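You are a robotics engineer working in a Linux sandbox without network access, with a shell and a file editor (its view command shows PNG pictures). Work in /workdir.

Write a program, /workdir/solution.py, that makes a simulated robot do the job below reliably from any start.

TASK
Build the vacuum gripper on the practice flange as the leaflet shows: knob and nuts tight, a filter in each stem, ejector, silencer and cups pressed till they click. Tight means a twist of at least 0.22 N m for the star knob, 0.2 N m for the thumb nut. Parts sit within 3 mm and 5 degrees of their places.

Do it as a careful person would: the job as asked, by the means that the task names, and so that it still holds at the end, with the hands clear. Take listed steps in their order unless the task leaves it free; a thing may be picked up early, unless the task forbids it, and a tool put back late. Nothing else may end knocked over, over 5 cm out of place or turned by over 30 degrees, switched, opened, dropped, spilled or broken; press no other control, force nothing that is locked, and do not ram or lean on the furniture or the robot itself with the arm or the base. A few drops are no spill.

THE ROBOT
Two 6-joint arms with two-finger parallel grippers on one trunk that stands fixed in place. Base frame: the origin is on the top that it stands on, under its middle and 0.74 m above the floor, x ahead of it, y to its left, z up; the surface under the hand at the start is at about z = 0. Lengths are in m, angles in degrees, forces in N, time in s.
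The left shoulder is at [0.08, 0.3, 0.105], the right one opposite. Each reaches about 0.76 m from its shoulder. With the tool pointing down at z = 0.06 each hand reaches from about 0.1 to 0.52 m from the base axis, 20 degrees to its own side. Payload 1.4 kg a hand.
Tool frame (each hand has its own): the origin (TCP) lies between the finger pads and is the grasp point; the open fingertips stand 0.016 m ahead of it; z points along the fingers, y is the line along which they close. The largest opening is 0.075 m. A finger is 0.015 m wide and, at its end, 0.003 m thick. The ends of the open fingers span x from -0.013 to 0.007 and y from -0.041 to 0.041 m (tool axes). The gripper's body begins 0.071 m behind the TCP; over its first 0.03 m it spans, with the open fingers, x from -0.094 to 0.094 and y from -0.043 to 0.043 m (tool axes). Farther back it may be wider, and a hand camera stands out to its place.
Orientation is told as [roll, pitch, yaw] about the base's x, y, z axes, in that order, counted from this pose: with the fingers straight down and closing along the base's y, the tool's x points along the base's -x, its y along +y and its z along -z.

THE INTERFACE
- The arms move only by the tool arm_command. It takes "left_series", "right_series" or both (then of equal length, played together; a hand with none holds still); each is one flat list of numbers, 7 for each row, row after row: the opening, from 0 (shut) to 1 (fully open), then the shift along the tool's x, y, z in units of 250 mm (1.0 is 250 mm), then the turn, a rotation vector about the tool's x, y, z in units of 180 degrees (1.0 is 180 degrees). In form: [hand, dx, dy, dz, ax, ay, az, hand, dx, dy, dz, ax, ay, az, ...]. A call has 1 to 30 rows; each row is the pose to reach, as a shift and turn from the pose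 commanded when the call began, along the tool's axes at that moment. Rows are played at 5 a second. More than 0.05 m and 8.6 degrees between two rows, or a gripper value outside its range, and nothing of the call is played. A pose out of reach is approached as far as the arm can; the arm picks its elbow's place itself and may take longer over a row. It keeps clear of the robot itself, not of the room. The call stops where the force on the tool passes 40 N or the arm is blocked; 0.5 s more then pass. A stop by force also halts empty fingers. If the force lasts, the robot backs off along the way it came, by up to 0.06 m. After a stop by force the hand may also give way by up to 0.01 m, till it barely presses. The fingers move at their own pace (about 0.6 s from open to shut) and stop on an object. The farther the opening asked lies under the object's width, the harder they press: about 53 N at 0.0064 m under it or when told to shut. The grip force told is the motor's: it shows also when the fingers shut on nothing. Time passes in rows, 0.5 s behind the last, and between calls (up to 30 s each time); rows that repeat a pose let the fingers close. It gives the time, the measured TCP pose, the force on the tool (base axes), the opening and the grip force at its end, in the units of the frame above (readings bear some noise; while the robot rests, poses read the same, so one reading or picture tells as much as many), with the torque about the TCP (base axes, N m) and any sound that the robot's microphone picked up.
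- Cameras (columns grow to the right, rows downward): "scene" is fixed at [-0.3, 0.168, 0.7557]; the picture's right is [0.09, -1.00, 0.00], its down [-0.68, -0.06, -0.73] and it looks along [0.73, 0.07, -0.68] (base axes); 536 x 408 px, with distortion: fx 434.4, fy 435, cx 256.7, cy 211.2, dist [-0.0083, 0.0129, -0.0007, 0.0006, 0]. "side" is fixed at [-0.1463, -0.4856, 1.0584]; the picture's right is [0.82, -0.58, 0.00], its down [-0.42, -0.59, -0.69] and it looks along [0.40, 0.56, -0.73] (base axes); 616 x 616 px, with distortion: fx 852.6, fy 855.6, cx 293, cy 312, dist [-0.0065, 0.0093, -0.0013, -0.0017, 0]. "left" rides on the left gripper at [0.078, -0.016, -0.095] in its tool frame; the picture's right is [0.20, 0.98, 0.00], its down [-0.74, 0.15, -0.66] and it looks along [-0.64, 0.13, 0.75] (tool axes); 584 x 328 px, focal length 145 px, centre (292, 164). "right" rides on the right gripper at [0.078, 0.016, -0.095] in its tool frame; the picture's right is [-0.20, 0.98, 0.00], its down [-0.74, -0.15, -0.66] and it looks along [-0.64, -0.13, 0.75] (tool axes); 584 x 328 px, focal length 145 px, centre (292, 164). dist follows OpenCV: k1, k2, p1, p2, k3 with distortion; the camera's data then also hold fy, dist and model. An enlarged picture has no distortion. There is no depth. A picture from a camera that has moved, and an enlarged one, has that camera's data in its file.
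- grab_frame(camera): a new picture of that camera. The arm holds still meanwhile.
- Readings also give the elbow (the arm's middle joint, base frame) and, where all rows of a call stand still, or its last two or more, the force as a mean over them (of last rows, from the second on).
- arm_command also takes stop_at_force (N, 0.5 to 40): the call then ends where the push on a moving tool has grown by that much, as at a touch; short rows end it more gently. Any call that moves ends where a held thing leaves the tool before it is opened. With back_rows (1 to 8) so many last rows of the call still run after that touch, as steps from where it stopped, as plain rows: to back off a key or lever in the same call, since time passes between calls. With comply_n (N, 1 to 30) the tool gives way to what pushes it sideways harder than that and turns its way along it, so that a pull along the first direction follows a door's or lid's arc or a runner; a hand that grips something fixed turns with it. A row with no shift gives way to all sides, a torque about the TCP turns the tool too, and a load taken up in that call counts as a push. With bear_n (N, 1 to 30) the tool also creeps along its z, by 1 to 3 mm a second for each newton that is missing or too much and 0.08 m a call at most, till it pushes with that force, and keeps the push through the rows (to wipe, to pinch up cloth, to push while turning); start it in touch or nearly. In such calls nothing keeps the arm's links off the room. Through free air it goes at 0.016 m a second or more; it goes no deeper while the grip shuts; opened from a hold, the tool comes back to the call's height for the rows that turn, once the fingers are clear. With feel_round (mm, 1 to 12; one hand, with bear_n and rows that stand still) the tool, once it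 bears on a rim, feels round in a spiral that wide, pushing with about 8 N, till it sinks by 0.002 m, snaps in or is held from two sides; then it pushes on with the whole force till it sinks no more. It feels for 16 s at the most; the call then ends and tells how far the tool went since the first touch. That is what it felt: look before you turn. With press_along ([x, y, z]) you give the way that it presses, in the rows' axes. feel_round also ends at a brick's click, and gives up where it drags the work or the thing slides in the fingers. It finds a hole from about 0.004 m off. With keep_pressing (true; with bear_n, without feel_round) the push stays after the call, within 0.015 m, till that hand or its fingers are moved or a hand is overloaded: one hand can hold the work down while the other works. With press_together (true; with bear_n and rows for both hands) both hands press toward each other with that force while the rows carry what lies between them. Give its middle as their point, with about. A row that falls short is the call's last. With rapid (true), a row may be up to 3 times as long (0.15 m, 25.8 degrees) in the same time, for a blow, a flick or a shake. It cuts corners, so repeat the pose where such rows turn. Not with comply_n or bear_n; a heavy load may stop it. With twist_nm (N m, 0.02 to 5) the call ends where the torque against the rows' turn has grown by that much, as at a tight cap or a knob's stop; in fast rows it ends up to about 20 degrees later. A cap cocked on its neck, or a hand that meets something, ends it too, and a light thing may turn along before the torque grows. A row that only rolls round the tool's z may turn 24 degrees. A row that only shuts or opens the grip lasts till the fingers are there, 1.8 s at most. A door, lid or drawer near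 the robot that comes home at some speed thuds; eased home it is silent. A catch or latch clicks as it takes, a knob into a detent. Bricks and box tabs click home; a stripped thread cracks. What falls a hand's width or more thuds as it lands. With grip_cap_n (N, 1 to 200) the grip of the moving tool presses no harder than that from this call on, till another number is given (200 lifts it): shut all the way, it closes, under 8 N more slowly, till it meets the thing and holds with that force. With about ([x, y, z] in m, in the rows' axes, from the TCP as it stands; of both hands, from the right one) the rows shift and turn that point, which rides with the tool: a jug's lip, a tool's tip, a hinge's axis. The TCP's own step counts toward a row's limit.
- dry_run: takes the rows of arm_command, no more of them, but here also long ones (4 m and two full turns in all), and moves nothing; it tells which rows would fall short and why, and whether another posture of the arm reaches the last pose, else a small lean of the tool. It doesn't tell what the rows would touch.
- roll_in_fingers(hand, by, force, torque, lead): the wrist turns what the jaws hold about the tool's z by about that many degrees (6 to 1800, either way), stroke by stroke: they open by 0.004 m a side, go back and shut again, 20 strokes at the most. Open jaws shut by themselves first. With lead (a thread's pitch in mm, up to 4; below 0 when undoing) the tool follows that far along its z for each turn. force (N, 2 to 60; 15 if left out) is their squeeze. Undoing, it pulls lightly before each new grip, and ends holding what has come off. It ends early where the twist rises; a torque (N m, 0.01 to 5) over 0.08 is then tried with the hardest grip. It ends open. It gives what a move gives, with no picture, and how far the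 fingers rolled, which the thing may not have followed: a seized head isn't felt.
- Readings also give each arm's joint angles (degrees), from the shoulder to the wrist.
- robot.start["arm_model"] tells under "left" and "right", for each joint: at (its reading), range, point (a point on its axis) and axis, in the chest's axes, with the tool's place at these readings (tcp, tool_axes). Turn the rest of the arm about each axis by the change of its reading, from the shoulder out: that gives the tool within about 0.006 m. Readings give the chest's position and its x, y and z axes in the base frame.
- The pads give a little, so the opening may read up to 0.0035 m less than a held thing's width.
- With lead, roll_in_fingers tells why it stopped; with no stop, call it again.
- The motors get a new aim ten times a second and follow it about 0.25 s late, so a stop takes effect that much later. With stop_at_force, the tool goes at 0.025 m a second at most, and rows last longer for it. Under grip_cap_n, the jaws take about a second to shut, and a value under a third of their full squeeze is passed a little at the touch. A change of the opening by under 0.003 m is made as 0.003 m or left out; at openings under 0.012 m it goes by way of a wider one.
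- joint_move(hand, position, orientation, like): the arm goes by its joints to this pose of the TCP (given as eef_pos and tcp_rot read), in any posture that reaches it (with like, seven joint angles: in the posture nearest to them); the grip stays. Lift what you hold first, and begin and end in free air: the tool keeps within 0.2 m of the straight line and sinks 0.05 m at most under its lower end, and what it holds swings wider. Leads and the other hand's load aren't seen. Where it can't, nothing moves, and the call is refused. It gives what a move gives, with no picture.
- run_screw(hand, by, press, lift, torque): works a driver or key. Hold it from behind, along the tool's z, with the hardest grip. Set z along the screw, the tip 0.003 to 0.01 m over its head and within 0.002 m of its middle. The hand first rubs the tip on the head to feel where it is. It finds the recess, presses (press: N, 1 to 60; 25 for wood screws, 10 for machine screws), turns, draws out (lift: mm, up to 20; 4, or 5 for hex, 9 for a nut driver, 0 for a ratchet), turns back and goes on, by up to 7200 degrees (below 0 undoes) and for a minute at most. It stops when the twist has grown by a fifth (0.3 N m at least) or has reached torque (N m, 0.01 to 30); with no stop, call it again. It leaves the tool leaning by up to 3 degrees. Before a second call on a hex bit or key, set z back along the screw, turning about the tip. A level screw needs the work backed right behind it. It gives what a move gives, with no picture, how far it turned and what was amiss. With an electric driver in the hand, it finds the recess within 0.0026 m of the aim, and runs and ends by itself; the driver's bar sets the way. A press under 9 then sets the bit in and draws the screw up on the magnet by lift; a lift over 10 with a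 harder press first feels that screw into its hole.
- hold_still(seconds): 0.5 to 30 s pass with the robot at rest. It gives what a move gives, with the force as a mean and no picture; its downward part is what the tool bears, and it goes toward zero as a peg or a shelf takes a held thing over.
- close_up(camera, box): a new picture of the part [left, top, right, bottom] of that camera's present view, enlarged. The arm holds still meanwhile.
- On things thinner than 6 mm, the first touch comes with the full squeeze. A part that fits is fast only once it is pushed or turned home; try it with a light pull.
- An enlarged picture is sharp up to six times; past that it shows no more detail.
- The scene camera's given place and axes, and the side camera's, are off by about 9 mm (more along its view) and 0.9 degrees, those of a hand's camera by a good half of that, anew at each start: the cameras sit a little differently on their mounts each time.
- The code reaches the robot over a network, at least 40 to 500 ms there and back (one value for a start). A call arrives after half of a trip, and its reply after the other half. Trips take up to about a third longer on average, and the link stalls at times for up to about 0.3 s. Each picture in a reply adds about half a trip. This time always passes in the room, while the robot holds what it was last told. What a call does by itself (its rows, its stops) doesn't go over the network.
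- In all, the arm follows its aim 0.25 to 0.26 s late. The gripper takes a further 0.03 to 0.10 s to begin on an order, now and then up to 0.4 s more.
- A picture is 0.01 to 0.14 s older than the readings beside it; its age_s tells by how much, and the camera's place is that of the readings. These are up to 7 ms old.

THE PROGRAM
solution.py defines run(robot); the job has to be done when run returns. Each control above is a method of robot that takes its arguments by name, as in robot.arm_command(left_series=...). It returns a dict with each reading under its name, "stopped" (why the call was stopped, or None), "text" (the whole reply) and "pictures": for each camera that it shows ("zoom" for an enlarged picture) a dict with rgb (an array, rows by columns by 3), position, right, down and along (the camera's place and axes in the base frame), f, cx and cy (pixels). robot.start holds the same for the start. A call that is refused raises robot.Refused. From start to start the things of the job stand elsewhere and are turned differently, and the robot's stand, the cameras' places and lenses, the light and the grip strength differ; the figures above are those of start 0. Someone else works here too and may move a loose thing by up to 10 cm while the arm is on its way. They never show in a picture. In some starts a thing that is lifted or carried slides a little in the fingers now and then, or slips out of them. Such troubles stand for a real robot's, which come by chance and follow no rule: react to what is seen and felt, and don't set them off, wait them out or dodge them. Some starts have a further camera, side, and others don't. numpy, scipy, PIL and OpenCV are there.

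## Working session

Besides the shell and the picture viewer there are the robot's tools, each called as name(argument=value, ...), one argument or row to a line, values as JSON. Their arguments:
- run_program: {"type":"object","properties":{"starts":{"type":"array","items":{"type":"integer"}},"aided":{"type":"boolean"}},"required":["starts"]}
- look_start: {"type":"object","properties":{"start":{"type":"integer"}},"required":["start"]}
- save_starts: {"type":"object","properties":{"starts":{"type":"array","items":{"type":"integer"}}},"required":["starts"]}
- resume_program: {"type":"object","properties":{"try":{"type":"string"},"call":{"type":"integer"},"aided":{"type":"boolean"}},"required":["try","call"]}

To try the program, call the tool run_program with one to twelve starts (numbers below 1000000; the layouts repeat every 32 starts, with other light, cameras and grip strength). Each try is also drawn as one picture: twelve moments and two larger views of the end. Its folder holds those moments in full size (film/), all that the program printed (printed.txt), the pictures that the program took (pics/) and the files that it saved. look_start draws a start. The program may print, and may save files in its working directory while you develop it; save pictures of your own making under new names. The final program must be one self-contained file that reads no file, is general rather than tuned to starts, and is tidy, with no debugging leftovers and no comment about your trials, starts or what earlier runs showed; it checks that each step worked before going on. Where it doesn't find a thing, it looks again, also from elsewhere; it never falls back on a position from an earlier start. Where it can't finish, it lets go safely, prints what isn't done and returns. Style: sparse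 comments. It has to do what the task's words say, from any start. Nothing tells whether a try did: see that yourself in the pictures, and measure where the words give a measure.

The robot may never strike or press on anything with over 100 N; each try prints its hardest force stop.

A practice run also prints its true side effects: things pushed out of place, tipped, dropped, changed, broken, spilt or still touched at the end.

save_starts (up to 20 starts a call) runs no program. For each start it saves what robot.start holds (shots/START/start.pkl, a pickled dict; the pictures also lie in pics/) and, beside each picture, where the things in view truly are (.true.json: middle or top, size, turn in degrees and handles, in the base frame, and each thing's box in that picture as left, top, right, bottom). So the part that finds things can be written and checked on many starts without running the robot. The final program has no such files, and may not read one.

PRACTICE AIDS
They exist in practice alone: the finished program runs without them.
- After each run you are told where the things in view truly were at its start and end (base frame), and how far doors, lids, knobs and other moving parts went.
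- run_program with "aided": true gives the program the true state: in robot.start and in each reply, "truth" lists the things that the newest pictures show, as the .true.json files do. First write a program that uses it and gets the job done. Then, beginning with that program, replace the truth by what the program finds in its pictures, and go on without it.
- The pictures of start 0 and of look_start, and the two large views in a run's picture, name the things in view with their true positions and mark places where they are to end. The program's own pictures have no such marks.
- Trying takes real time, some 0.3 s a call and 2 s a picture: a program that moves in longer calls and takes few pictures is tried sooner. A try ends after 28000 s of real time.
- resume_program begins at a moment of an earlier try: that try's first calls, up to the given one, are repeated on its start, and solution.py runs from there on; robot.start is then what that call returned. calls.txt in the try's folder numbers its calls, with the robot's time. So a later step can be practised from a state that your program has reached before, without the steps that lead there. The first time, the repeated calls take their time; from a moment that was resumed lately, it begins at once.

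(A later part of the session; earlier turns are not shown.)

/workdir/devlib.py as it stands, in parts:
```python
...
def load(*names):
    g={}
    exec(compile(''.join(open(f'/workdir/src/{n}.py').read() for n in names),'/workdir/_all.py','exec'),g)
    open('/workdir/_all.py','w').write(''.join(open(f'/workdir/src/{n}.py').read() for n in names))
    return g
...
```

```bash
cd /workdir; grep -v "candidate\|route\|   look\|stroke\|loosened" runs/039_start35/notes.txt | cut -c1-190 | sed -n 1,220p
```

```text
[11 14] leaflet left 0.49 [  4. 284.   0.] [0. 0. 0.]
[12 14] found frame left [258.5 373.8   0. ] [ -0.   -0.  -98.5]
[13 14] found tray left [ 374.2 -113.4   -0. ] [ -0.   -0.  -94.7]
[14 14] found keeper left [460.2 489.7  11.7] [  0.1   0.2 175.2]
[15 14] found keeper left [386.8 494.1  13.1] [  0.4  -0.1 174.9]
[16 14] found cup left [207.8 -16.2   0. ] [-0. -0.  0.]
[19 14] found cup left [ 197.  -167.7    0.1] [ 0. -0. -0.]
[20 14] found cup left [ 267.7 -104.     0.1] [ 0. -0. -0.]
[22 14] found knob left [177.5 103.8   0. ] [ 0. -0. -0.]
[23 14] found nut left [115.  -45.4   0.1] [-0. -0.  0.]
[24 14] found nut left [208.1 -86.7   0.1] [-0. -0.  0.]
[25 14] leaflet side 0.65 [  4. 284.   0.] [ 0.  0. -4.]
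[38 35] found cup left [ 179.4 -234.1   -0.1] [ 0. -0. -0.]
[38 35] ===== frame 0 real 80 cpu 8
[43 48] take frame [0.81 0.42 1.07] [-0.1  0.4  1.5]
[44 49] took frame 0.0481 [ 0.1  0.  17. ] [-180.    6. -180.]
[47 52] lifted [-1.4  0.1 16.7] [-179.8    5.9 -179.9] [ 0.1  0.8 -3.8]
[56 68]   at [ 0.4 -0.5 33.7] [-0.1 -0.1  0. ] [-0.7 -0.4 -3. ]
[57 70]   at [ 1.1 -0.9 22.9] [ 0.1 -0.2  0. ] [ 0.   0.1 -1.8]
[58 73]   at [ 1.2 -0.3  0.2] [-0.  -0.1  0. ] [-0.2 -1.3  3.5]
[62 77] inspect frame 0.96 [-0.2  0.4  0.8] [ 0.1  0.  -0. ]
[62 77] ===== knob 1 real 172 cpu 16
[69 89] take knob [-0.48 -0.2  -0.98] [-0.2 -0.8 -0.4]
[70 91] took knob 0.0344 [ 2.8 -0.  21.5] [-166.2   -8.2  120.1]
[73 94] lifted [ 1.7 -0.  20.7] [-166.3   -8.5  120. ] [ 0.5 -0.7 -0.5]
[79 106]   at [-1.  -0.7 19.3] [   0.1   -0.1 -143.4] [-1.2 -0.1 -1.4]
[80 109]   at [ 0.3  0.3 13.8] [  -0.1    0.4 -143.5] [ 0.5 -0.4 10.6]
[86 117]   at [-0.2  0.  18.6] [  -0.1    0.  -143.5] [-0.8 -0.3 -0.6]
[87 119]   at [ 0.8  1.  13.9] [  -0.1    0.5 -143.8] [-0.3 -0.3  9.3]
[91 126]   at [-1.3  0.4 19. ] [  -0.    -0.2 -143.4] [ 0.1  0.1 -0.4]
[92 129]   at [ 0.3  1.4 13.8] [  -0.2    0.6 -143.5] [ 0.1 -0.1  8. ]
[96 136]   at [ 1.3 -0.6 18.5] [   0.1   -0.  -143.7] [0.2 0.4 0.9]
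[97 138]   at [ 2.4 -0.1 13.9] [  -0.1    0.5 -143.7] [-0.3  0.1 10. ]
[101 146]   at [-0.8 -1.5 19.2] [  -0.2   -0.  -143.6] [ 0.3  0.1 -0.9]
[102 148]   at [-0.8 -1.   7.5] [   0.1    0.1 -143.6] [ 0.4 -0.4  4. ]
[103 149]   at [-0.4 -1.5  7.6] [  -0.1    0.2 -143.7] [ 2.  -1.   6.8]
[153 288] STOP None stopped in row 24 (left hand): the torque grew by the amount asked; the commanded pose is now the measured one
[165 303] tight [0.23 0.26 0.33 0.42 0.52 0.5  0.63]
[169 307] inspect knob 0.83 [ 0.1 -0.4 -0.3] [  -0.1   -0.  -143.5]
[169 307] ===== stem 2 real 459 cpu 20
[176 320] take stem [-0.73 -0.5  -0.39] [-0.6  0.1 -0.5]
[177 322] took stem 0.0208 [ 6.4 -0.  33.5] [ 167.2   -9.8 -126.8]
[180 325] lifted [ 6.3 -0.1 33.4] [ 166.4   -9.8 -126.8] [-0.7  0.2 -0.2]
[186 335]   at [-0.9  0.6 15.4] [-0.   0.1 -2.2] [ 0.5  0.2 -0.7]
[187 337]   at [ 1.5 -0.9  0.5] [ 0.  -0.3 -2.1] [-0.5 -0.1  1.1]
[188 338]   at [ 0.8 -0.1  0.3] [ 0.  -0.3 -2. ] [-0.2  0.2  5. ]
[192 342] inspect stem 0.84 [-0.3  0.3  0.2] [ 0.2 -0.2 -2.1]
[192 342] ===== stem 3 real 513 cpu 22
[198 351] take stem [-1.01  0.35 -0.22] [ 1.3 -1.2  0.5]
[199 352] took stem 0.0206 [ 9.2 -0.  32.9] [ 163.2  -14.7 -130. ]
[202 355] lifted [ 9.1 -0.  32.5] [ 163.2  -14.4 -130.1] [-0.3  0.2 -0.6]
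[208 366]   at [ 0.3  0.1 14.7] [  0.    0.  -10.3] [ 0.  -0.2 -0.7]
[209 368]   at [ 0.9 -0.2  0.9] [ -0.2  -0.  -10.4] [-0.9 -0.3  2.2]
[210 370]   at [ 0.9 -0.2  0.9] [  0.3  -0.5 -10.3] [-2.  -0.3  4. ]
[214 373] inspect stem 0.84 [ 0.1 -0.1  0.4] [ -0.2  -0.  -10.3]
[214 373] ===== stem 4 real 561 cpu 25
[221 386] take stem [-1.17 -0.37  0.56] [-0.1 -0.6  0.4]
[222 387] took stem 0.0206 [10.5 -0.  31.9] [ 159.7  -19.8 -132.5]
[225 390] lifted [10.2 -0.3 30.6] [ 159.8  -19.  -132.8] [-0.6  0.  -0.6]
[231 401]   at [ 0.2 -0.6 14.8] [-0.3 -0.1 33.8] [ 0.4 -0.9 -0.6]
[232 403]   at [ 0.3 -0.6  0.3] [-0.   0.1 34.1] [-1.6  0.6  3. ]
[233 404]   at [-0.6 -0.4  0.2] [-0.1  0.  34.1] [-1.9 -0.7  7.9]
[237 408] inspect stem 0.86 [-0.4  0.1  0.4] [ 0.1 -0.  34. ]
[237 408] ===== stem 5 real 615 cpu 27
[243 418] take stem [-1.23  0.13  1.05] [ 0.8 -1.3  0.2]
[244 420] took stem 0.0206 [12.9 -0.  30.8] [ 157.   -24.5 -134.4]
[247 423] lifted [14.2 -0.1 31.4] [ 158.4  -23.5 -134.9] [-0.2  1.1 -1.1]
[254 438]   at [-0.1 -0.7 14.2] [-0.   0.1 61. ] [-0.2  0.9 -1.4]
[255 440]   at [2.4 4.9 7.4] [ 0.4 -1.7 61.2] [-0.7  0.6  4.1]
[261 448]   at [-0.5  0.5 15. ] [ 0.1  0.2 61. ] [-0.2 -0.6  0.1]
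[262 451]   at [2.2 4.4 7.4] [-0.  -1.7 61.4] [-0.8  0.5  4.3]
[266 458]   at [-0.7  1.1 15.3] [ 0.1 -0.2 61.3] [ 0.1 -0.1 -0.5]
[267 461]   at [2.6 6.5 7.4] [ 0.2 -1.7 60.8] [-0.8  0.6  4.5]
[270 465]   at [ 0.3 -1.1 15.1] [-0.   0.1 60.7] [ 0.6 -0.1 -0.5]
[271 468]   at [2.6 0.1 7.3] [-0.  -1.5 61. ] [-1.7 -0.2  4.5]
[275 475]   at [-1.7 -0.  15.3] [-0.  -0.1 61.5] [ 0.4  0.4 -0.2]
[276 477]   at [-0.4 -0.5 -0. ] [ 0.1 -0.2 60.9] [0.1 0.3 0.2]
[277 479]   at [-1.2 -0.5 -2.3] [ 0.2 -0.  60.8] [-2.5 -0.1  5.5]
[281 482] inspect stem 0.94 [-0.2 -0.   0.1] [-0.1  0.  61.1]
[281 482] ===== keeper 6 real 709 cpu 30
[289 498] take keeper [ 0.07 -0.06 -0.69] [-0.2 -0.1 -1.1]
[290 500] took keeper 0.0328 [ 1.4 -0.  16.9] [-163.9   -0.    90. ]
[293 503] lifted [ 0.5  0.1 16.8] [-164.    -0.1   90. ] [-0.2  1.  -0.6]
[302 520]   at [ 0.2 -0.5 40.7] [  0.   -0.2 179.8] [ 0.5  0.8 -0.7]
[303 522]   at [-0.   0.2 25.8] [   0.     0.2 -180. ] [-0.3 -1.4  0.1]
[304 525]   at [-0.3 -0.   0.2] [  -0.     0.4 -179.8] [-0.1 -1.2  4.1]
[308 529] inspect keeper 0.91 [-0.1 -0.1  0.4] [   0.     0.2 -179.9]
[308 529] ===== keeper 7 real 755 cpu 33
[314 540] take keeper [-0.12 -0.42 -0.28] [-1.1  0.8  0. ]
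[315 542] took keeper 0.0328 [ 0.7 -0.  15.7] [-163.9    0.    90. ]
[318 545] lifted [ 0.   0.1 15.9] [-164.1   -0.    90.1] [-0.8 -1.  -0.2]
[326 558]   at [ 0.1  0.1 41.8] [   0.    -0.2 -179.9] [0.1 0.5 0.3]
[327 560]   at [ 0.2  0.1 25.8] [ -0.2   0.1 179.9] [-0.2 -0.9 -0.5]
[328 563]   at [ 0.4 -0.1  0.2] [ -0.1   0.1 179.9] [ 0.3 -0.1  5.2]
[332 566] inspect keeper 0.87 [ 0.2 -0.   0.3] [   0.1    0.1 -180. ]
[332 566] ===== nut 8 real 802 cpu 35
[338 578] take nut [-0.86  0.62  0.93] [-0.8  0.7  0.2]
[339 579] took nut 0.0244 [ 3.  -0.  19.5] [-165.1   -5.6  110.1]
[342 582] lifted [ 2.3  0.1 19.1] [-165.1   -5.7  110.1] [-1.5  0.9 -0.5]
[349 598]   at [ 0.   0.2 16.9] [  -0.1   -0.  -146.4] [-1.2 -0.1 -0.8]
[350 600]   at [ 1.   0.6 11.7] [  -0.3    1.1 -146.4] [ 0.5 -0.6  7. ]
[356 609]   at [-0.1 -0.  17.2] [   0.1    0.  -146.6] [ 0.4 -0.2  0.5]
[357 611]   at [-0.1 -0.8  5.9] [  -0.2   -0.2 -146.5] [ 0.3 -0.4  4.9]
[358 612]   at [-0.6 -0.4  5.9] [  -0.2   -0.1 -146.6] [ 0.8 -0.8  5.9]
[414 761] STOP None stopped in row 2 (left hand): the torque grew by the amount asked; the commanded pose is now the measured one
[424 772] tight [0.19 0.24 0.29 0.28 0.31 0.28 0.32 0.4  0.43 0.48]
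[428 775] inspect nut 0.74 [ 0.1 -0.  -0.1] [   0.3    0.1 -146.4]
[428 775] ===== nut 9 real 1130 cpu 42
[435 789] take nut [-0.32  1.24 -0.96] [-0.2  1.1  0. ]
[436 790] took nut 0.0248 [ 3.   0.  21.8] [-170.    -1.5   98.7]
[439 794] lifted [ 1.5  0.1 21.7] [-170.    -1.7   98.6] [ 0.4  0.2 -1.1]
[446 811]   at [ 0.6 -1.2 16.7] [   0.1   -0.  -103.5] [-0.7  0.1 -1.1]
[447 814]   at [ 0.6  0.9 11.6] [   0.1    0.7 -103.5] [-0.1 -0.3 10.3]
[453 822]   at [-0.1  0.3 16.7] [  -0.1   -0.  -103.5] [ 0.4 -0.3 -0.2]
[454 824]   at [-0.1  0.8 12.1] [  -0.1    1.  -103.7] [-0.5  0.6  8.6]
[457 828]   at [-0.8  0.1 17.6] [   0.1    0.1 -103.7] [ 1.5 -0.9 -0.2]
[458 831]   at [-1.   0.7 11.9] [  -0.     1.1 -103.6] [-0.8  0.3  9.7]
[461 835]   at [ 1.1 -0.2 16.8] [   0.1   -0.2 -103.6] [-0.1 -0.3 -1.1]
[462 837]   at [ 1.4  0.4 11.7] [   0.     1.1 -103.6] [-0.6  0.6  9.7]
[465 842]   at [-0.4 -1.9 17. ] [  -0.    -0.  -103.2] [ 0.   1.  -0.6]
[466 844]   at [ 0.1 -0.5 11.8] [  -0.     0.7 -103.7] [-0.1 -0.1  9.9]
[469 848]   at [-0.4  1.3 16.6] [  -0.1   -0.1 -103.6] [ 0.   0.9 -0.5]
[470 850]   at [ 0.3  2.2 11.8] [   0.     1.3 -103.6] [-0.2  0.2  9.6]
[475 861]   at [-2.7 -0.4 16.4] [  -0.    -0.1 -103.5] [-0.4 -0.5  0. ]
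[476 863]   at [-1.8  1.3 12. ] [  -0.1    1.  -103.5] [-0.3  0.   8.4]
[480 870]   at [ 2.1  0.3 16.5] [  -0.     0.  -103.5] [ 0.4  0.6 -0.1]
[481 872]   at [ 3.4  0.6 11.8] [  -0.1    1.1 -103.6] [-0.2  1.5  9. ]
[482 874] TROUBLE the nut does not go in
[487 887]   at [ 3.2 -4.6  0.6] [-0.3 -0.2  0.2] [-0.4 -0.6  5.7]
[498 904] take nut [-0.39  1.13  0.05] [-0.6  1.   0.3]
[499 906] took nut 0.0248 [ 3.9 -0.  21.1] [-164.1   -2.5   98.7]
[502 908] lifted [ 2.6  0.1 21.3] [-163.9   -2.8   98.7] [ 0.2 -1.1 -1.6]
[509 926]   at [ 0.  -0.3 17.6] [   0.1    0.3 -104. ] [ 0.5  0.6 -0.9]
[510 928]   at [ 0.6  0.  11.7] [   0.1    0.7 -103.7] [-1.2 -0.2  8.9]
[516 937]   at [-0.4 -0.1 16.6] [  -0.1    0.1 -103.8] [ 0.   0.5 -0.3]
[517 939]   at [ 0.2  0.6 12.1] [   0.     1.2 -103.8] [-0.4 -0.7  9.7]
[521 946]   at [-0.9 -0.1 17.1] [   0.1    0.  -103.7] [-0.2  0.5 -0.1]
[522 949]   at [-0.4  1.1 12.1] [   0.1    0.6 -103.9] [ 0.3 -0.2 10.3]
[526 956]   at [ 1.2 -0.1 16.8] [  -0.1   -0.1 -103.8] [-0.5 -0.4 -1.7]
[527 958]   at [ 1.8  1.  11.8] [   0.     1.  -103.9] [-0.9 -0.8  8.3]
[531 966]   at [ 0.1 -1.7 16.7] [   0.     0.  -103.9] [-0.8 -0.6 -0.4]
[532 968]   at [ 0.5 -0.8 11.9] [   0.1    0.7 -103.9] [0.  0.2 9.4]
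[536 975]   at [ 0.4  1.7 17.6] [  -0.1    0.1 -103.8] [-0.9  0.  -0.4]
[537 977]   at [ 0.4  2.1 11.9] [   0.     1.2 -103.9] [ 0.1  0.9 10.6]
[542 988]   at [-1.9  0.2 16.2] [   0.    -0.1 -103.9] [ 0.   0.3 -1.1]
[543 990]   at [-1.7  0.9 12.1] [   0.1    1.2 -103.9] [ 0.4 -0.5  8.8]
[546 994]   at [ 2.2  0.1 17.5] [   0.1    0.1 -103.7] [ 0.  -0.5 -1.2]
[547 997]   at [ 2.6 -0.1 11.9] [   0.     0.7 -103.9] [ 0.1  0.1 10.6]
[548 998] TROUBLE the nut does not go in
[553 1010]   at [ 3.9 -4.1  0.5] [ 0.  -0.5  0.3] [0.4 0.3 5.6]
[562 1022] take nut [-0.78  1.21  0.88] [0.  0.5 0.6]
[563 1023] took nut 0.0248 [ 3.7 -0.  20.1] [-164.    -2.7   99.3]
[566 1026] lifted [ 2.5  0.1 20. ] [-164.6   -2.9   99.2] [-1.   0.3 -0.4]
[573 1044]   at [-0.3 -0.7 17. ] [   0.    -0.  -104.5] [ 0.1  0.9 -0.4]
[574 1046]   at [ 0.5  0.2 12. ] [   0.     0.9 -104.7] [ 0.4 -0.8  8.5]
[580 1055]   at [-0.1 -0.2 17.1] [   0.1    0.  -104.4] [ 0.  -0.3 -0.6]
[581 1057]   at [ 0.9  1.3 12.1] [   0.     1.1 -104.5] [0.3 0.8 9.7]
[585 1064]   at [-1.4 -0.3 17. ] [   0.1   -0.2 -104.6] [-0.2  0.7 -0.3]
[586 1066]   at [-0.4  0.9 12.1] [   0.1    0.7 -104.7] [-0.1  0.3  9.6]
[591 1077]   at [ 0.6  0.5 17.7] [   0.     0.1 -104.5] [ 0.2 -0.9 -1.5]
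[592 1079]   at [ 2.4  0.9 11.8] [   0.1    1.3 -104.7] [-0.4  0.6  9.6]
[596 1086]   at [ 0.5 -1.4 17.1] [   0.    -0.2 -104.4] [-0.8 -0.4 -1. ]
[597 1089]   at [ 0.4  0.3 11.7] [   0.1    1.  -104.6] [1.3 0.2 9.8]
[601 1096]   at [ 0.2  1.9 17.4] [   0.1    0.1 -104.4] [-1.   0.2 -0.2]
[602 1098]   at [ 1.7  2.5 11.9] [   0.1    1.3 -104.7] [-0.1  0.2  9.7]
[605 1103]   at [-1.9  0.2 16.8] [  -0.     0.  -104.5] [0.9 0.2 0.7]
[606 1105]   at [-1.7  1.3 12.1] [   0.     1.2 -104.6] [-0.3 -0.2 10.2]
[610 1112]   at [ 2.5 -0.8 16.6] [   0.1   -0.1 -104.7] [-1.6 -0.1  0.9]
[611 1114]   at [ 2.9  1.  11.8] [   0.1    0.6 -104.4] [ 0.7 -1.   9.6]
[612 1116] TROUBLE the nut does not go in
[617 1129]   at [ 3.6 -5.   0.4] [-0.  -0.5 -0. ] [-0.6  0.9  6.5]
[628 1146] take nut [ 0.   -0.01  0.2 ] [-0.3 -0.2 -0.3]
[629 1148] took nut 0.0248 [ 3.4  0.  21.6] [-164.    -2.9   99.9]
[632 1151] lifted [ 1.9  0.1 21.3] [-163.9   -3.1   99.9] [-0.2 -0.2 -1.2]
[639 1168]   at [ 0.6 -0.2 17.3] [   0.    -0.1 -105.4] [ 0.1 -0.1 -0.5]
[640 1170]   at [ 0.8  1.2 12. ] [   0.1    1.1 -105.5] [-0.7  0.2  9.5]
[645 1176]   at [-0.2  0.2 16.5] [   0.     0.1 -105.3] [ 0.   0.5 -1. ]
[646 1178]   at [-0.4 -1.5  6.3] [  -0.    -0.1 -105.3] [-0.2  0.5  5.1]
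[647 1180]   at [-0.9 -1.3  6.1] [   0.     0.1 -105.4] [ 1.8 -0.7  7.6]
[697 1319] STOP None stopped in row 27 (left hand): the torque grew by the amount asked; the commanded pose is now the measured one
[711 1336] tight [0.29 0.2  0.23 0.25 0.3  0.34 0.41 0.45 0.49]
[715 1340] inspect nut 0.83 [-0.2 -0.1 -0. ] [   0.6    0.2 -105.3]
[715 1340] ===== silencer 10 real 1916 cpu 61
[723 1356] take silencer [-0.25 -0.42  1.33] [-1.   0.7 -0.8]
[724 1357] took silencer 0.0166 [12.3 -0.  28.3] [ 157.6  -30.2 -140.7]
[727 1360] lifted [10.2  0.4 28.3] [ 156.7  -31.1 -140.3] [ 0.2 -0.4 -0.1]
[733 1372]   at [ 0.6 -0.2 15.3] [ 0.  -0.2 62.3] [ 0.  -0.7  0.4]
[734 1374]   at [-0.1  1.5  1. ] [ 0.4 -0.3 62.7] [ 1.3 -0.4  2.8]
[735 1376]   at [-0.4  1.7  0.7] [ 0.3 -0.5 62.7] [-2.7  0.2  6.2]
[738 1379] press 19 [ 0.7  0.1 16.8] 0.0166 []
[739 1380] press 21.5 [-0.2  0.9 18.9] 0.0166 []
[740 1382] press 24 [ 0.7 -0.1 20.1] 0.0166 []
[741 1383] HEARD snap None
[741 1383] press 26.5 [ 2.5 -2.  22.8] 0.0166 ['snap']
[745 1387] inspect silencer 0.57 [-0.2 -0.  -0.7] [-0.2 -0.  62.5]
[745 1387] ===== ejector 11 real 1969 cpu 62
[751 1397] take ejector [-0.54 -0.74  1.18] [-0.2 -0.5  0.9]
[752 1398] took ejector 0.0206 [12.4 -0.  26.8] [ 152.1  -31.7 -134.8]
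[755 1401] lifted [11.5  0.2 25.7] [ 150.2  -33.  -133.9] [ 0.   0.9 -0.3]
[762 1416]   at [-0.1 -0.1 14.9] [ 0.1  0.  12.7] [ 0.6 -0.1  0.6]
[763 1418]   at [1.2 0.7 1.5] [ 0.1 -0.2 12.6] [-1.5 -0.2  3. ]
[764 1419]   at [1.3 0.6 1.3] [ 0.3 -0.5 12.6] [-2.8  1.4  4.9]
[767 1423] press 19 [ 0.5 -0.5 16.6] 0.0206 []
[768 1424] TROUBLE the arm stopped (row 1 (row 1: the arm would meet the robot's body; short by 0.013 m and 3.0 degrees))
[779 1442] take ejector [ 50.64 -40.97  45.16] [-1.4 -0.1  0.7]
[780 1443] TROUBLE the fingers missed the ejector
[791 1462] take ejector [ 22.38 -20.89   3.15] [-8.9  5.  21.4]
[792 1463] TROUBLE the fingers missed the ejector
[803 1481] take ejector [ 14.95 -22.32   3.94] [-12.5   8.7  24.5]
[804 1482] STOP None stopped in row 1 (left hand): the force on the tool passed its limit at 40 N (the readings are from after the stop); the commanded pose is now the measured one
[804 1482] TROUBLE the arm stopped (stopped in row 1 (left hand): the force on the tool passed its limit at 40 N (the readings are from after the stop); the commanded pose is now the measure
[815 1500] take ejector [-20.88  22.62 -21.4 ] [-0.3 -0.5  0.2]
[816 1502] TROUBLE the fingers missed the ejector
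[827 1520] take ejector [-13.2   10.94 -11.84] [0.6 0.2 1. ]
[828 1521] TROUBLE the fingers missed the ejector
```

View /workdir/runs/039_start35/film.png

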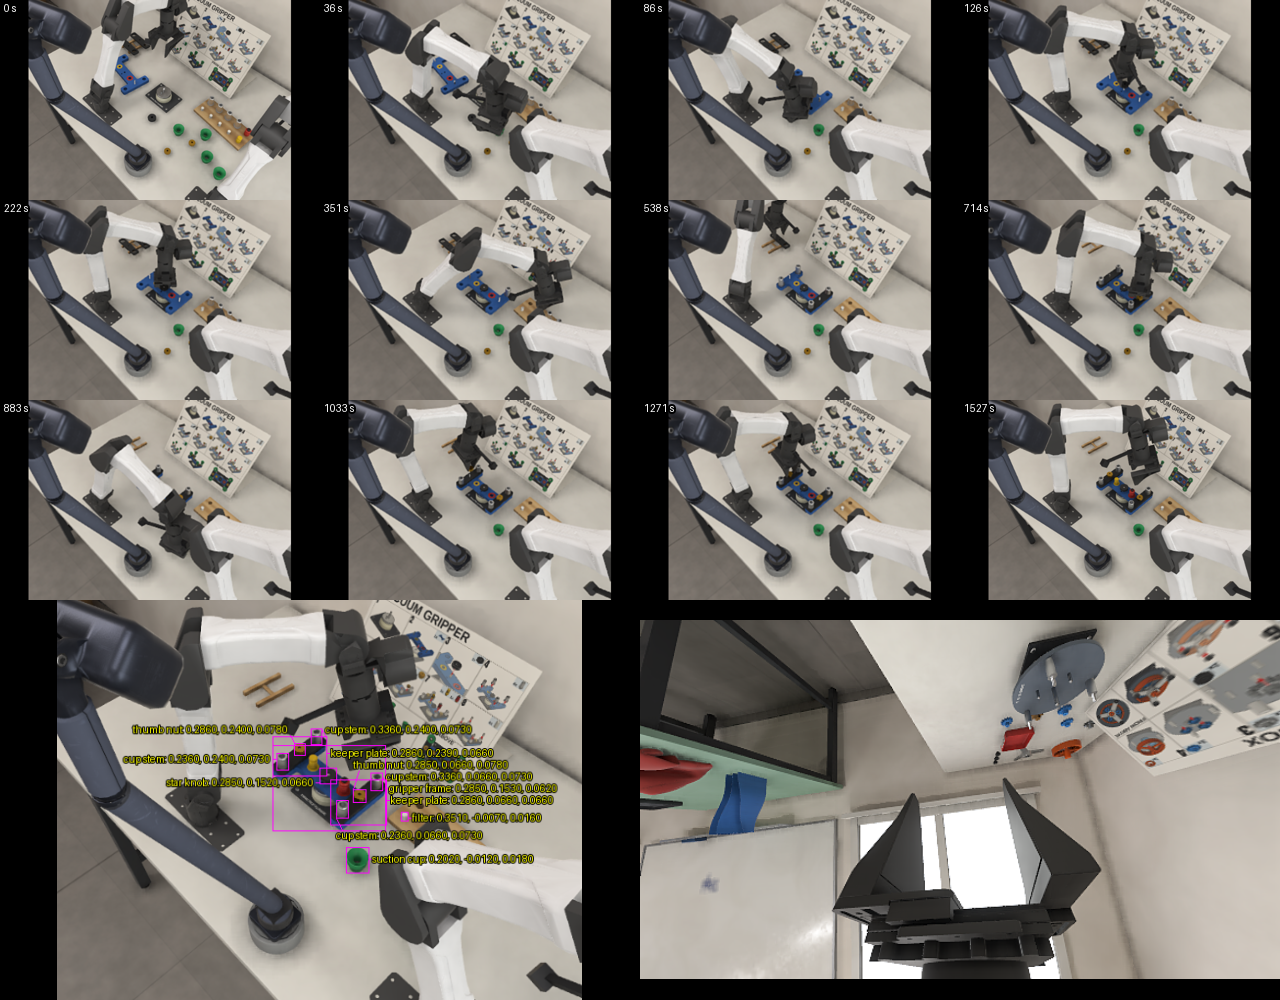

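```bash
cd /workdir; sed -n 760,800p runs/039_start35/texts.txt | cut -c1-330; grep -h "robot's body\|itself\|would meet" runs/*/texts.txt | cut -c1-250 | sort | uniq -c | head -20; cat runs/039_start35/printed.txt | tail -30
```

```text
760 None close_up {'camera': 'left', 'box': [227, 123, 360, 197]} None 4.39 times; it has an f, cx and cy of its own
761 1412.8 arm_command {} None 
762 1415.7 arm_command {} None 
763 1417.8 arm_command {} None 
764 1418.9 arm_command {} None 
765 1419.9 arm_command {} None 
766 1420.8 arm_command {'grip_cap_n': 200} None 
767 1422.7 arm_command {} None 
768 1423.5 arm_command {} None left hand out of reach, approached as far as the arm can: row 1 (row 1: the arm would meet the robot's body; short by 0.013 m and 3.0 degrees)
769 1424.6 arm_command {} None 
770 1425.9 arm_command {} None 
771 1427.3 arm_command {} None 
772 1428.5 arm_command {} None 
773 None close_up {'camera': 'left', 'box': [192, 154, 383, 261]} None 3.06 times; it has an f, cx and cy of its own
774 1431.0 arm_command {} None 
775 1433.8 arm_command {} None 
776 None close_up {'camera': 'left', 'box': [221, 192, 331, 254]} None 5.29 times; it has an f, cx and cy of its own
777 1435.9 arm_command {} None 
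778 1438.8 arm_command {} None 
779 1441.8 arm_command {} None 
780 1442.9 arm_command {'grip_cap_n': 200} None 
781 1444.0 arm_command {} None 
782 1445.0 arm_command {} None 
783 1446.9 arm_command {} None 
784 1448.6 arm_command {} None 
785 None close_up {'camera': 'left', 'box': [200, 110, 385, 214]} None 3.15 times; it has an f, cx and cy of its own
786 1451.0 arm_command {} None 
787 1453.9 arm_command {} None 
788 None close_up {'camera': 'left', 'box': [233, 140, 338, 199]} None 5.56 times; it has an f, cx and cy of its own
789 1455.9 arm_command {} None 
790 1458.8 arm_command {} None 
791 1461.7 arm_command {} None 
792 1462.7 arm_command {'grip_cap_n': 200} None 
793 1463.8 arm_command {} None 
794 1464.9 arm_command {} None 
795 1466.5 arm_command {} None 
796 1467.6 arm_command {} None 
797 None close_up {'camera': 'left', 'box': [195, 117, 393, 228]} None 2.95 times; it has an f, cx and cy of its own
798 1470.1 arm_command {} None 
799 1473.0 arm_command {} None 
800 None close_up {'camera': 'left', 'box': [233, 137, 342, 198]} None 5.36 times; it has an f, cx and cy of its own
      1 51 66.5 arm_command {} None left hand out of reach, approached as far as the arm can: row 1 (row 1: the arm would meet the robot's body; short by 0.009 m and 0.0 degrees) | left joints allow a turn about the tool's z of: [0.0, -130.0]
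      1 53 70.3 arm_command {} None left hand out of reach, approached as far as the arm can: row 2 (row 2: the arm would meet the robot's body; short by 0.006 m and 3.0 degrees) | left joints allow a turn about the tool's z of: [0.0, -130.0]
      1 768 1423.5 arm_command {} None left hand out of reach, approached as far as the arm can: row 1 (row 1: the arm would meet the robot's body; short by 0.013 m and 3.0 degrees)
nut: the nut does not go in
nut: the nut does not go in
nut: the nut does not go in
ejector: the arm stopped (row 1 (row 1: the arm would meet the robot's body; short by 0.013 m and 3.0 degrees))
ejector: the fingers missed the ejector
ejector: the fingers missed the ejector
ejector: the arm stopped (stopped in row 1 (left hand): the force on the tool passed its limit at 40 N (the readings are from after the stop); the commanded pose is now the measured one)
ejector: the fingers missed the ejector
ejector: the fingers missed the ejector
Giving up: the ejector could not be fitted. Not fitted: ejector, filter, filter, filter, filter, cup, cup, cup, cup.
calls 832 real 2125 cpu 70
```

```bash
cd /workdir; cat > t.py <<'E'
import pickle, numpy as np, sys
exec(open('src/kin.py').read())
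np.set_printoptions(precision=4, suppress=True, linewidth=220)
L=pickle.load(open('runs/039_start35/log.pkl','rb'))
for n,name,a,r in L:
    if 764<=n<=779 and name=='arm_command':
        s=np.array(a['left_series']).reshape(-1,7)
        print(n, 'rows',len(s), 'last', s[-1,1:4]*250, s[-1,4:]*180, '| pos', r['left_eef_pos'], r['left_tcp_rot'], r['left_joint angles'], r['left_wrist_force'])
        if n in(767,768): print(s[:,1:4]*250, s[:,4:]*180); print(r['text'])
E
python3 t.py; grep -l "robot's body" runs/*/texts.txt
```

```text
764 rows 2 last [2.8702 0.2715 3.1365] [-0.1312 -0.1485  0.0801] | pos [0.2841, 0.1126, 0.0869] [2.6, -43.3, -43.5] [40.6, -24.0, 0.0, 140.2, 20.4, 90.6, -2.1] [-2.8, 1.4, 4.9]
765 rows 2 last [-4.3558 -0.7448 -2.7298] [ 0.0544 -0.6975 -0.1532] | pos [0.2841, 0.1124, 0.0871] [2.5, -43.4, -43.4] [40.6, -24.0, 0.0, 140.3, 20.3, 90.6, -2.1] [-1.9, 0.9, 2.1]
766 rows 1 last [0. 0. 0.] [0. 0. 0.] | pos [0.2841, 0.1124, 0.0871] [2.5, -43.4, -43.4] [40.6, -24.0, 0.0, 140.3, 20.3, 90.6, -2.1] [-1.4, 0.3, 2.4]
767 rows 6 last [111.2512  -4.6688 -15.4223] [ 0.7015 24.3542 -0.29  ] | pos [0.2803, 0.1154, 0.08] [2.3, -41.5, -42.9] [40.7, -23.3, 0.0, 140.5, 21.2, 90.8, -1.7] [0.5, -0.5, 16.6]
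[[ 22.9273  -0.4205  -1.0222]
 [ 47.3363  -1.5927  -2.15  ]
 [ 71.2193  -2.7405  -5.289 ]
 [ 94.4095  -3.8567 -10.3755]
 [111.2512  -4.6688 -15.4223]
 [111.2512  -4.6688 -15.4223]] [[-0.2255  5.2079 -0.3429]
 [ 0.0218 10.3135 -0.3238]
 [ 0.2691 15.4192 -0.3083]
 [ 0.5164 20.5249 -0.2965]
 [ 0.7015 24.3542 -0.29  ]
 [ 0.7015 24.3542 -0.29  ]]
clock: 1422.7
left_eef_pos: [0.2803, 0.1154, 0.08]
left_tcp_rot: [2.3, -41.5, -42.9]
left_wrist_force: [0.5, -0.5, 16.6]
left_wrist_torque: [-0.13, -0.06, -0.02]
left_gripper_width: 0.0206
left_gripper_force: 57.8
left_joint angles: [40.7, -23.3, 0.0, 140.5, 21.2, 90.8, -1.7]
left_elbow: [-0.004, 0.3551, 0.3481]
right_eef_pos: [0.0592, -0.5085, 0.3383]
right_tcp_rot: [-0.1, -41.9, -90.0]
right_wrist_force: [0.0, 0.7, 0.3]
right_wrist_torque: [-0.02, -0.01, -0.02]
right_gripper_width: 0.075
right_gripper_force: 0.0
right_joint angles: [-90.1, -21.8, 0.0, 74.4, 85.4, 90.0, -0.1]
right_elbow: [0.0598, -0.2219, 0.3498]
left joints allow a turn about the tool's z of: [130.0, -130.0]
chest position: [-0.0001, -0.0001, 0.1051]
chest axes: [[1.0, 0.0, 0.0002], [0.0, 1.0, 0.0001], [-0.0002, -0.0001, 1.0]]
768 rows 2 last [14.4655 -0.6105  1.0868] [0.1435 3.1916 0.0155] | pos [0.2795, 0.1144, 0.0803] [2.3, -41.6, -43.2] [40.9, -23.3, 0.0, 140.5, 21.2, 90.8, -1.7] [0.5, 0.3, 15.8]
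[[14.4655 -0.6105  1.0868]
 [14.4655 -0.6105  1.0868]] [[0.1435 3.1916 0.0155]
 [0.1435 3.1916 0.0155]]
clock: 1423.5
left_eef_pos: [0.2795, 0.1144, 0.0803]
left_tcp_rot: [2.3, -41.6, -43.2]
left_wrist_force: [0.5, 0.3, 15.8]
left_wrist_torque: [-0.08, -0.13, -0.01]
left_gripper_width: 0.0206
left_gripper_force: 57.9
left_joint angles: [40.9, -23.3, 0.0, 140.5, 21.2, 90.8, -1.7]
left_elbow: [-0.004, 0.355, 0.3469]
left hand out of reach, approached as far as the arm can: row 1 (row 1: the arm would meet the robot's body; short by 0.013 m and 3.0 degrees)
right_eef_pos: [0.0592, -0.5085, 0.3383]
right_tcp_rot: [-0.1, -41.9, -90.0]
right_wrist_force: [-1.0, 0.8, 0.4]
right_wrist_torque: [0.0, -0.02, 0.0]
right_gripper_width: 0.075
right_gripper_force: 0.0
right_joint angles: [-90.1, -21.8, 0.0, 74.4, 85.4, 90.0, -0.1]
right_elbow: [0.0598, -0.2219, 0.3498]
left joints allow a turn about the tool's z of: [130.0, -130.0]
chest position: [-0.0001, -0.0001, 0.1051]
chest axes: [[1.0, 0.0, 0.0002], [0.0, 1.0, 0.0001], [-0.0002, -0.0001, 1.0]]
769 rows 2 last [ 0.  0. -0.] [-0.  0.  0.] | pos [0.28, 0.115, 0.0801] [2.3, -41.6, -43.0] [40.7, -23.4, 0.0, 140.5, 21.2, 90.8, -1.7] [-0.3, -0.2, 16.8]
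770 rows 1 last [0. 0. 0.] [0. 0. 0.] | pos [0.2734, 0.118, 0.0734] [1.9, -39.8, -43.4] [40.9, -23.3, 0.0, 141.1, 22.3, 90.3, -1.9] [1.0, -3.7, 14.3]
771 rows 4 last [-19.8352  -0.2662 -32.0942] [1.0345 1.2073 0.4961] | pos [0.2503, 0.1341, 0.0746] [0.3, -28.6, -44.0] [40.8, -20.4, 0.0, 134.7, 37.1, 88.8, -2.9] [2.3, -2.8, 5.3]
772 rows 2 last [-19.8367   4.4013  -5.2975] [-0.36   -0.2414 -0.1159] | pos [0.2373, 0.1503, 0.0694] [-0.2, -19.5, -43.1] [39.9, -16.4, 0.0, 131.0, 45.9, 88.7, -3.0] [-0.3, 0.2, 0.8]
774 rows 3 last [ 9.5235 -0.4355 12.23  ] [-0.3134 -0.4657  0.032 ] | pos [0.2302, 0.1586, 0.052] [0.6, -18.0, -43.1] [40.0, -16.6, 0.0, 135.1, 43.5, 89.6, -3.0] [0.1, 0.4, 0.2]
775 rows 11 last [3.2935 0.1455 2.3645] [0.1226 0.6088 0.0745] | pos [0.2295, 0.1625, 0.048] [0.9, -17.6, -42.8] [39.6, -16.7, 0.0, 136.0, 43.1, 89.9, -3.0] [0.3, -0.4, -0.2]
777 rows 3 last [-8.2282 -2.7698 11.0065] [-0.1136 -3.7082 -0.1595] | pos [0.233, 0.1554, 0.0438] [1.0, -20.9, -42.7] [40.5, -17.8, 0.0, 138.3, 38.6, 90.2, -2.1] [-1.5, 1.4, 2.1]
778 rows 11 last [5.0767 0.4932 1.5355] [0.0844 0.9846 0.0556] | pos [0.2304, 0.1567, 0.0377] [0.7, -19.9, -42.8] [40.4, -17.1, 0.0, 139.1, 38.1, 89.9, -2.3] [-0.5, -0.3, 1.8]
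779 rows 12 last [-18.1373   2.1247  -6.4233] [-0.5137 -3.5993  0.023 ] | pos [0.234, 0.1536, 0.0453] [0.8, -21.3, -42.7] [40.5, -17.8, 0.0, 137.9, 38.5, 90.0, -2.1] [-1.4, -0.1, 0.7]
runs/019_start0/texts.txt
runs/039_start35/texts.txt
```

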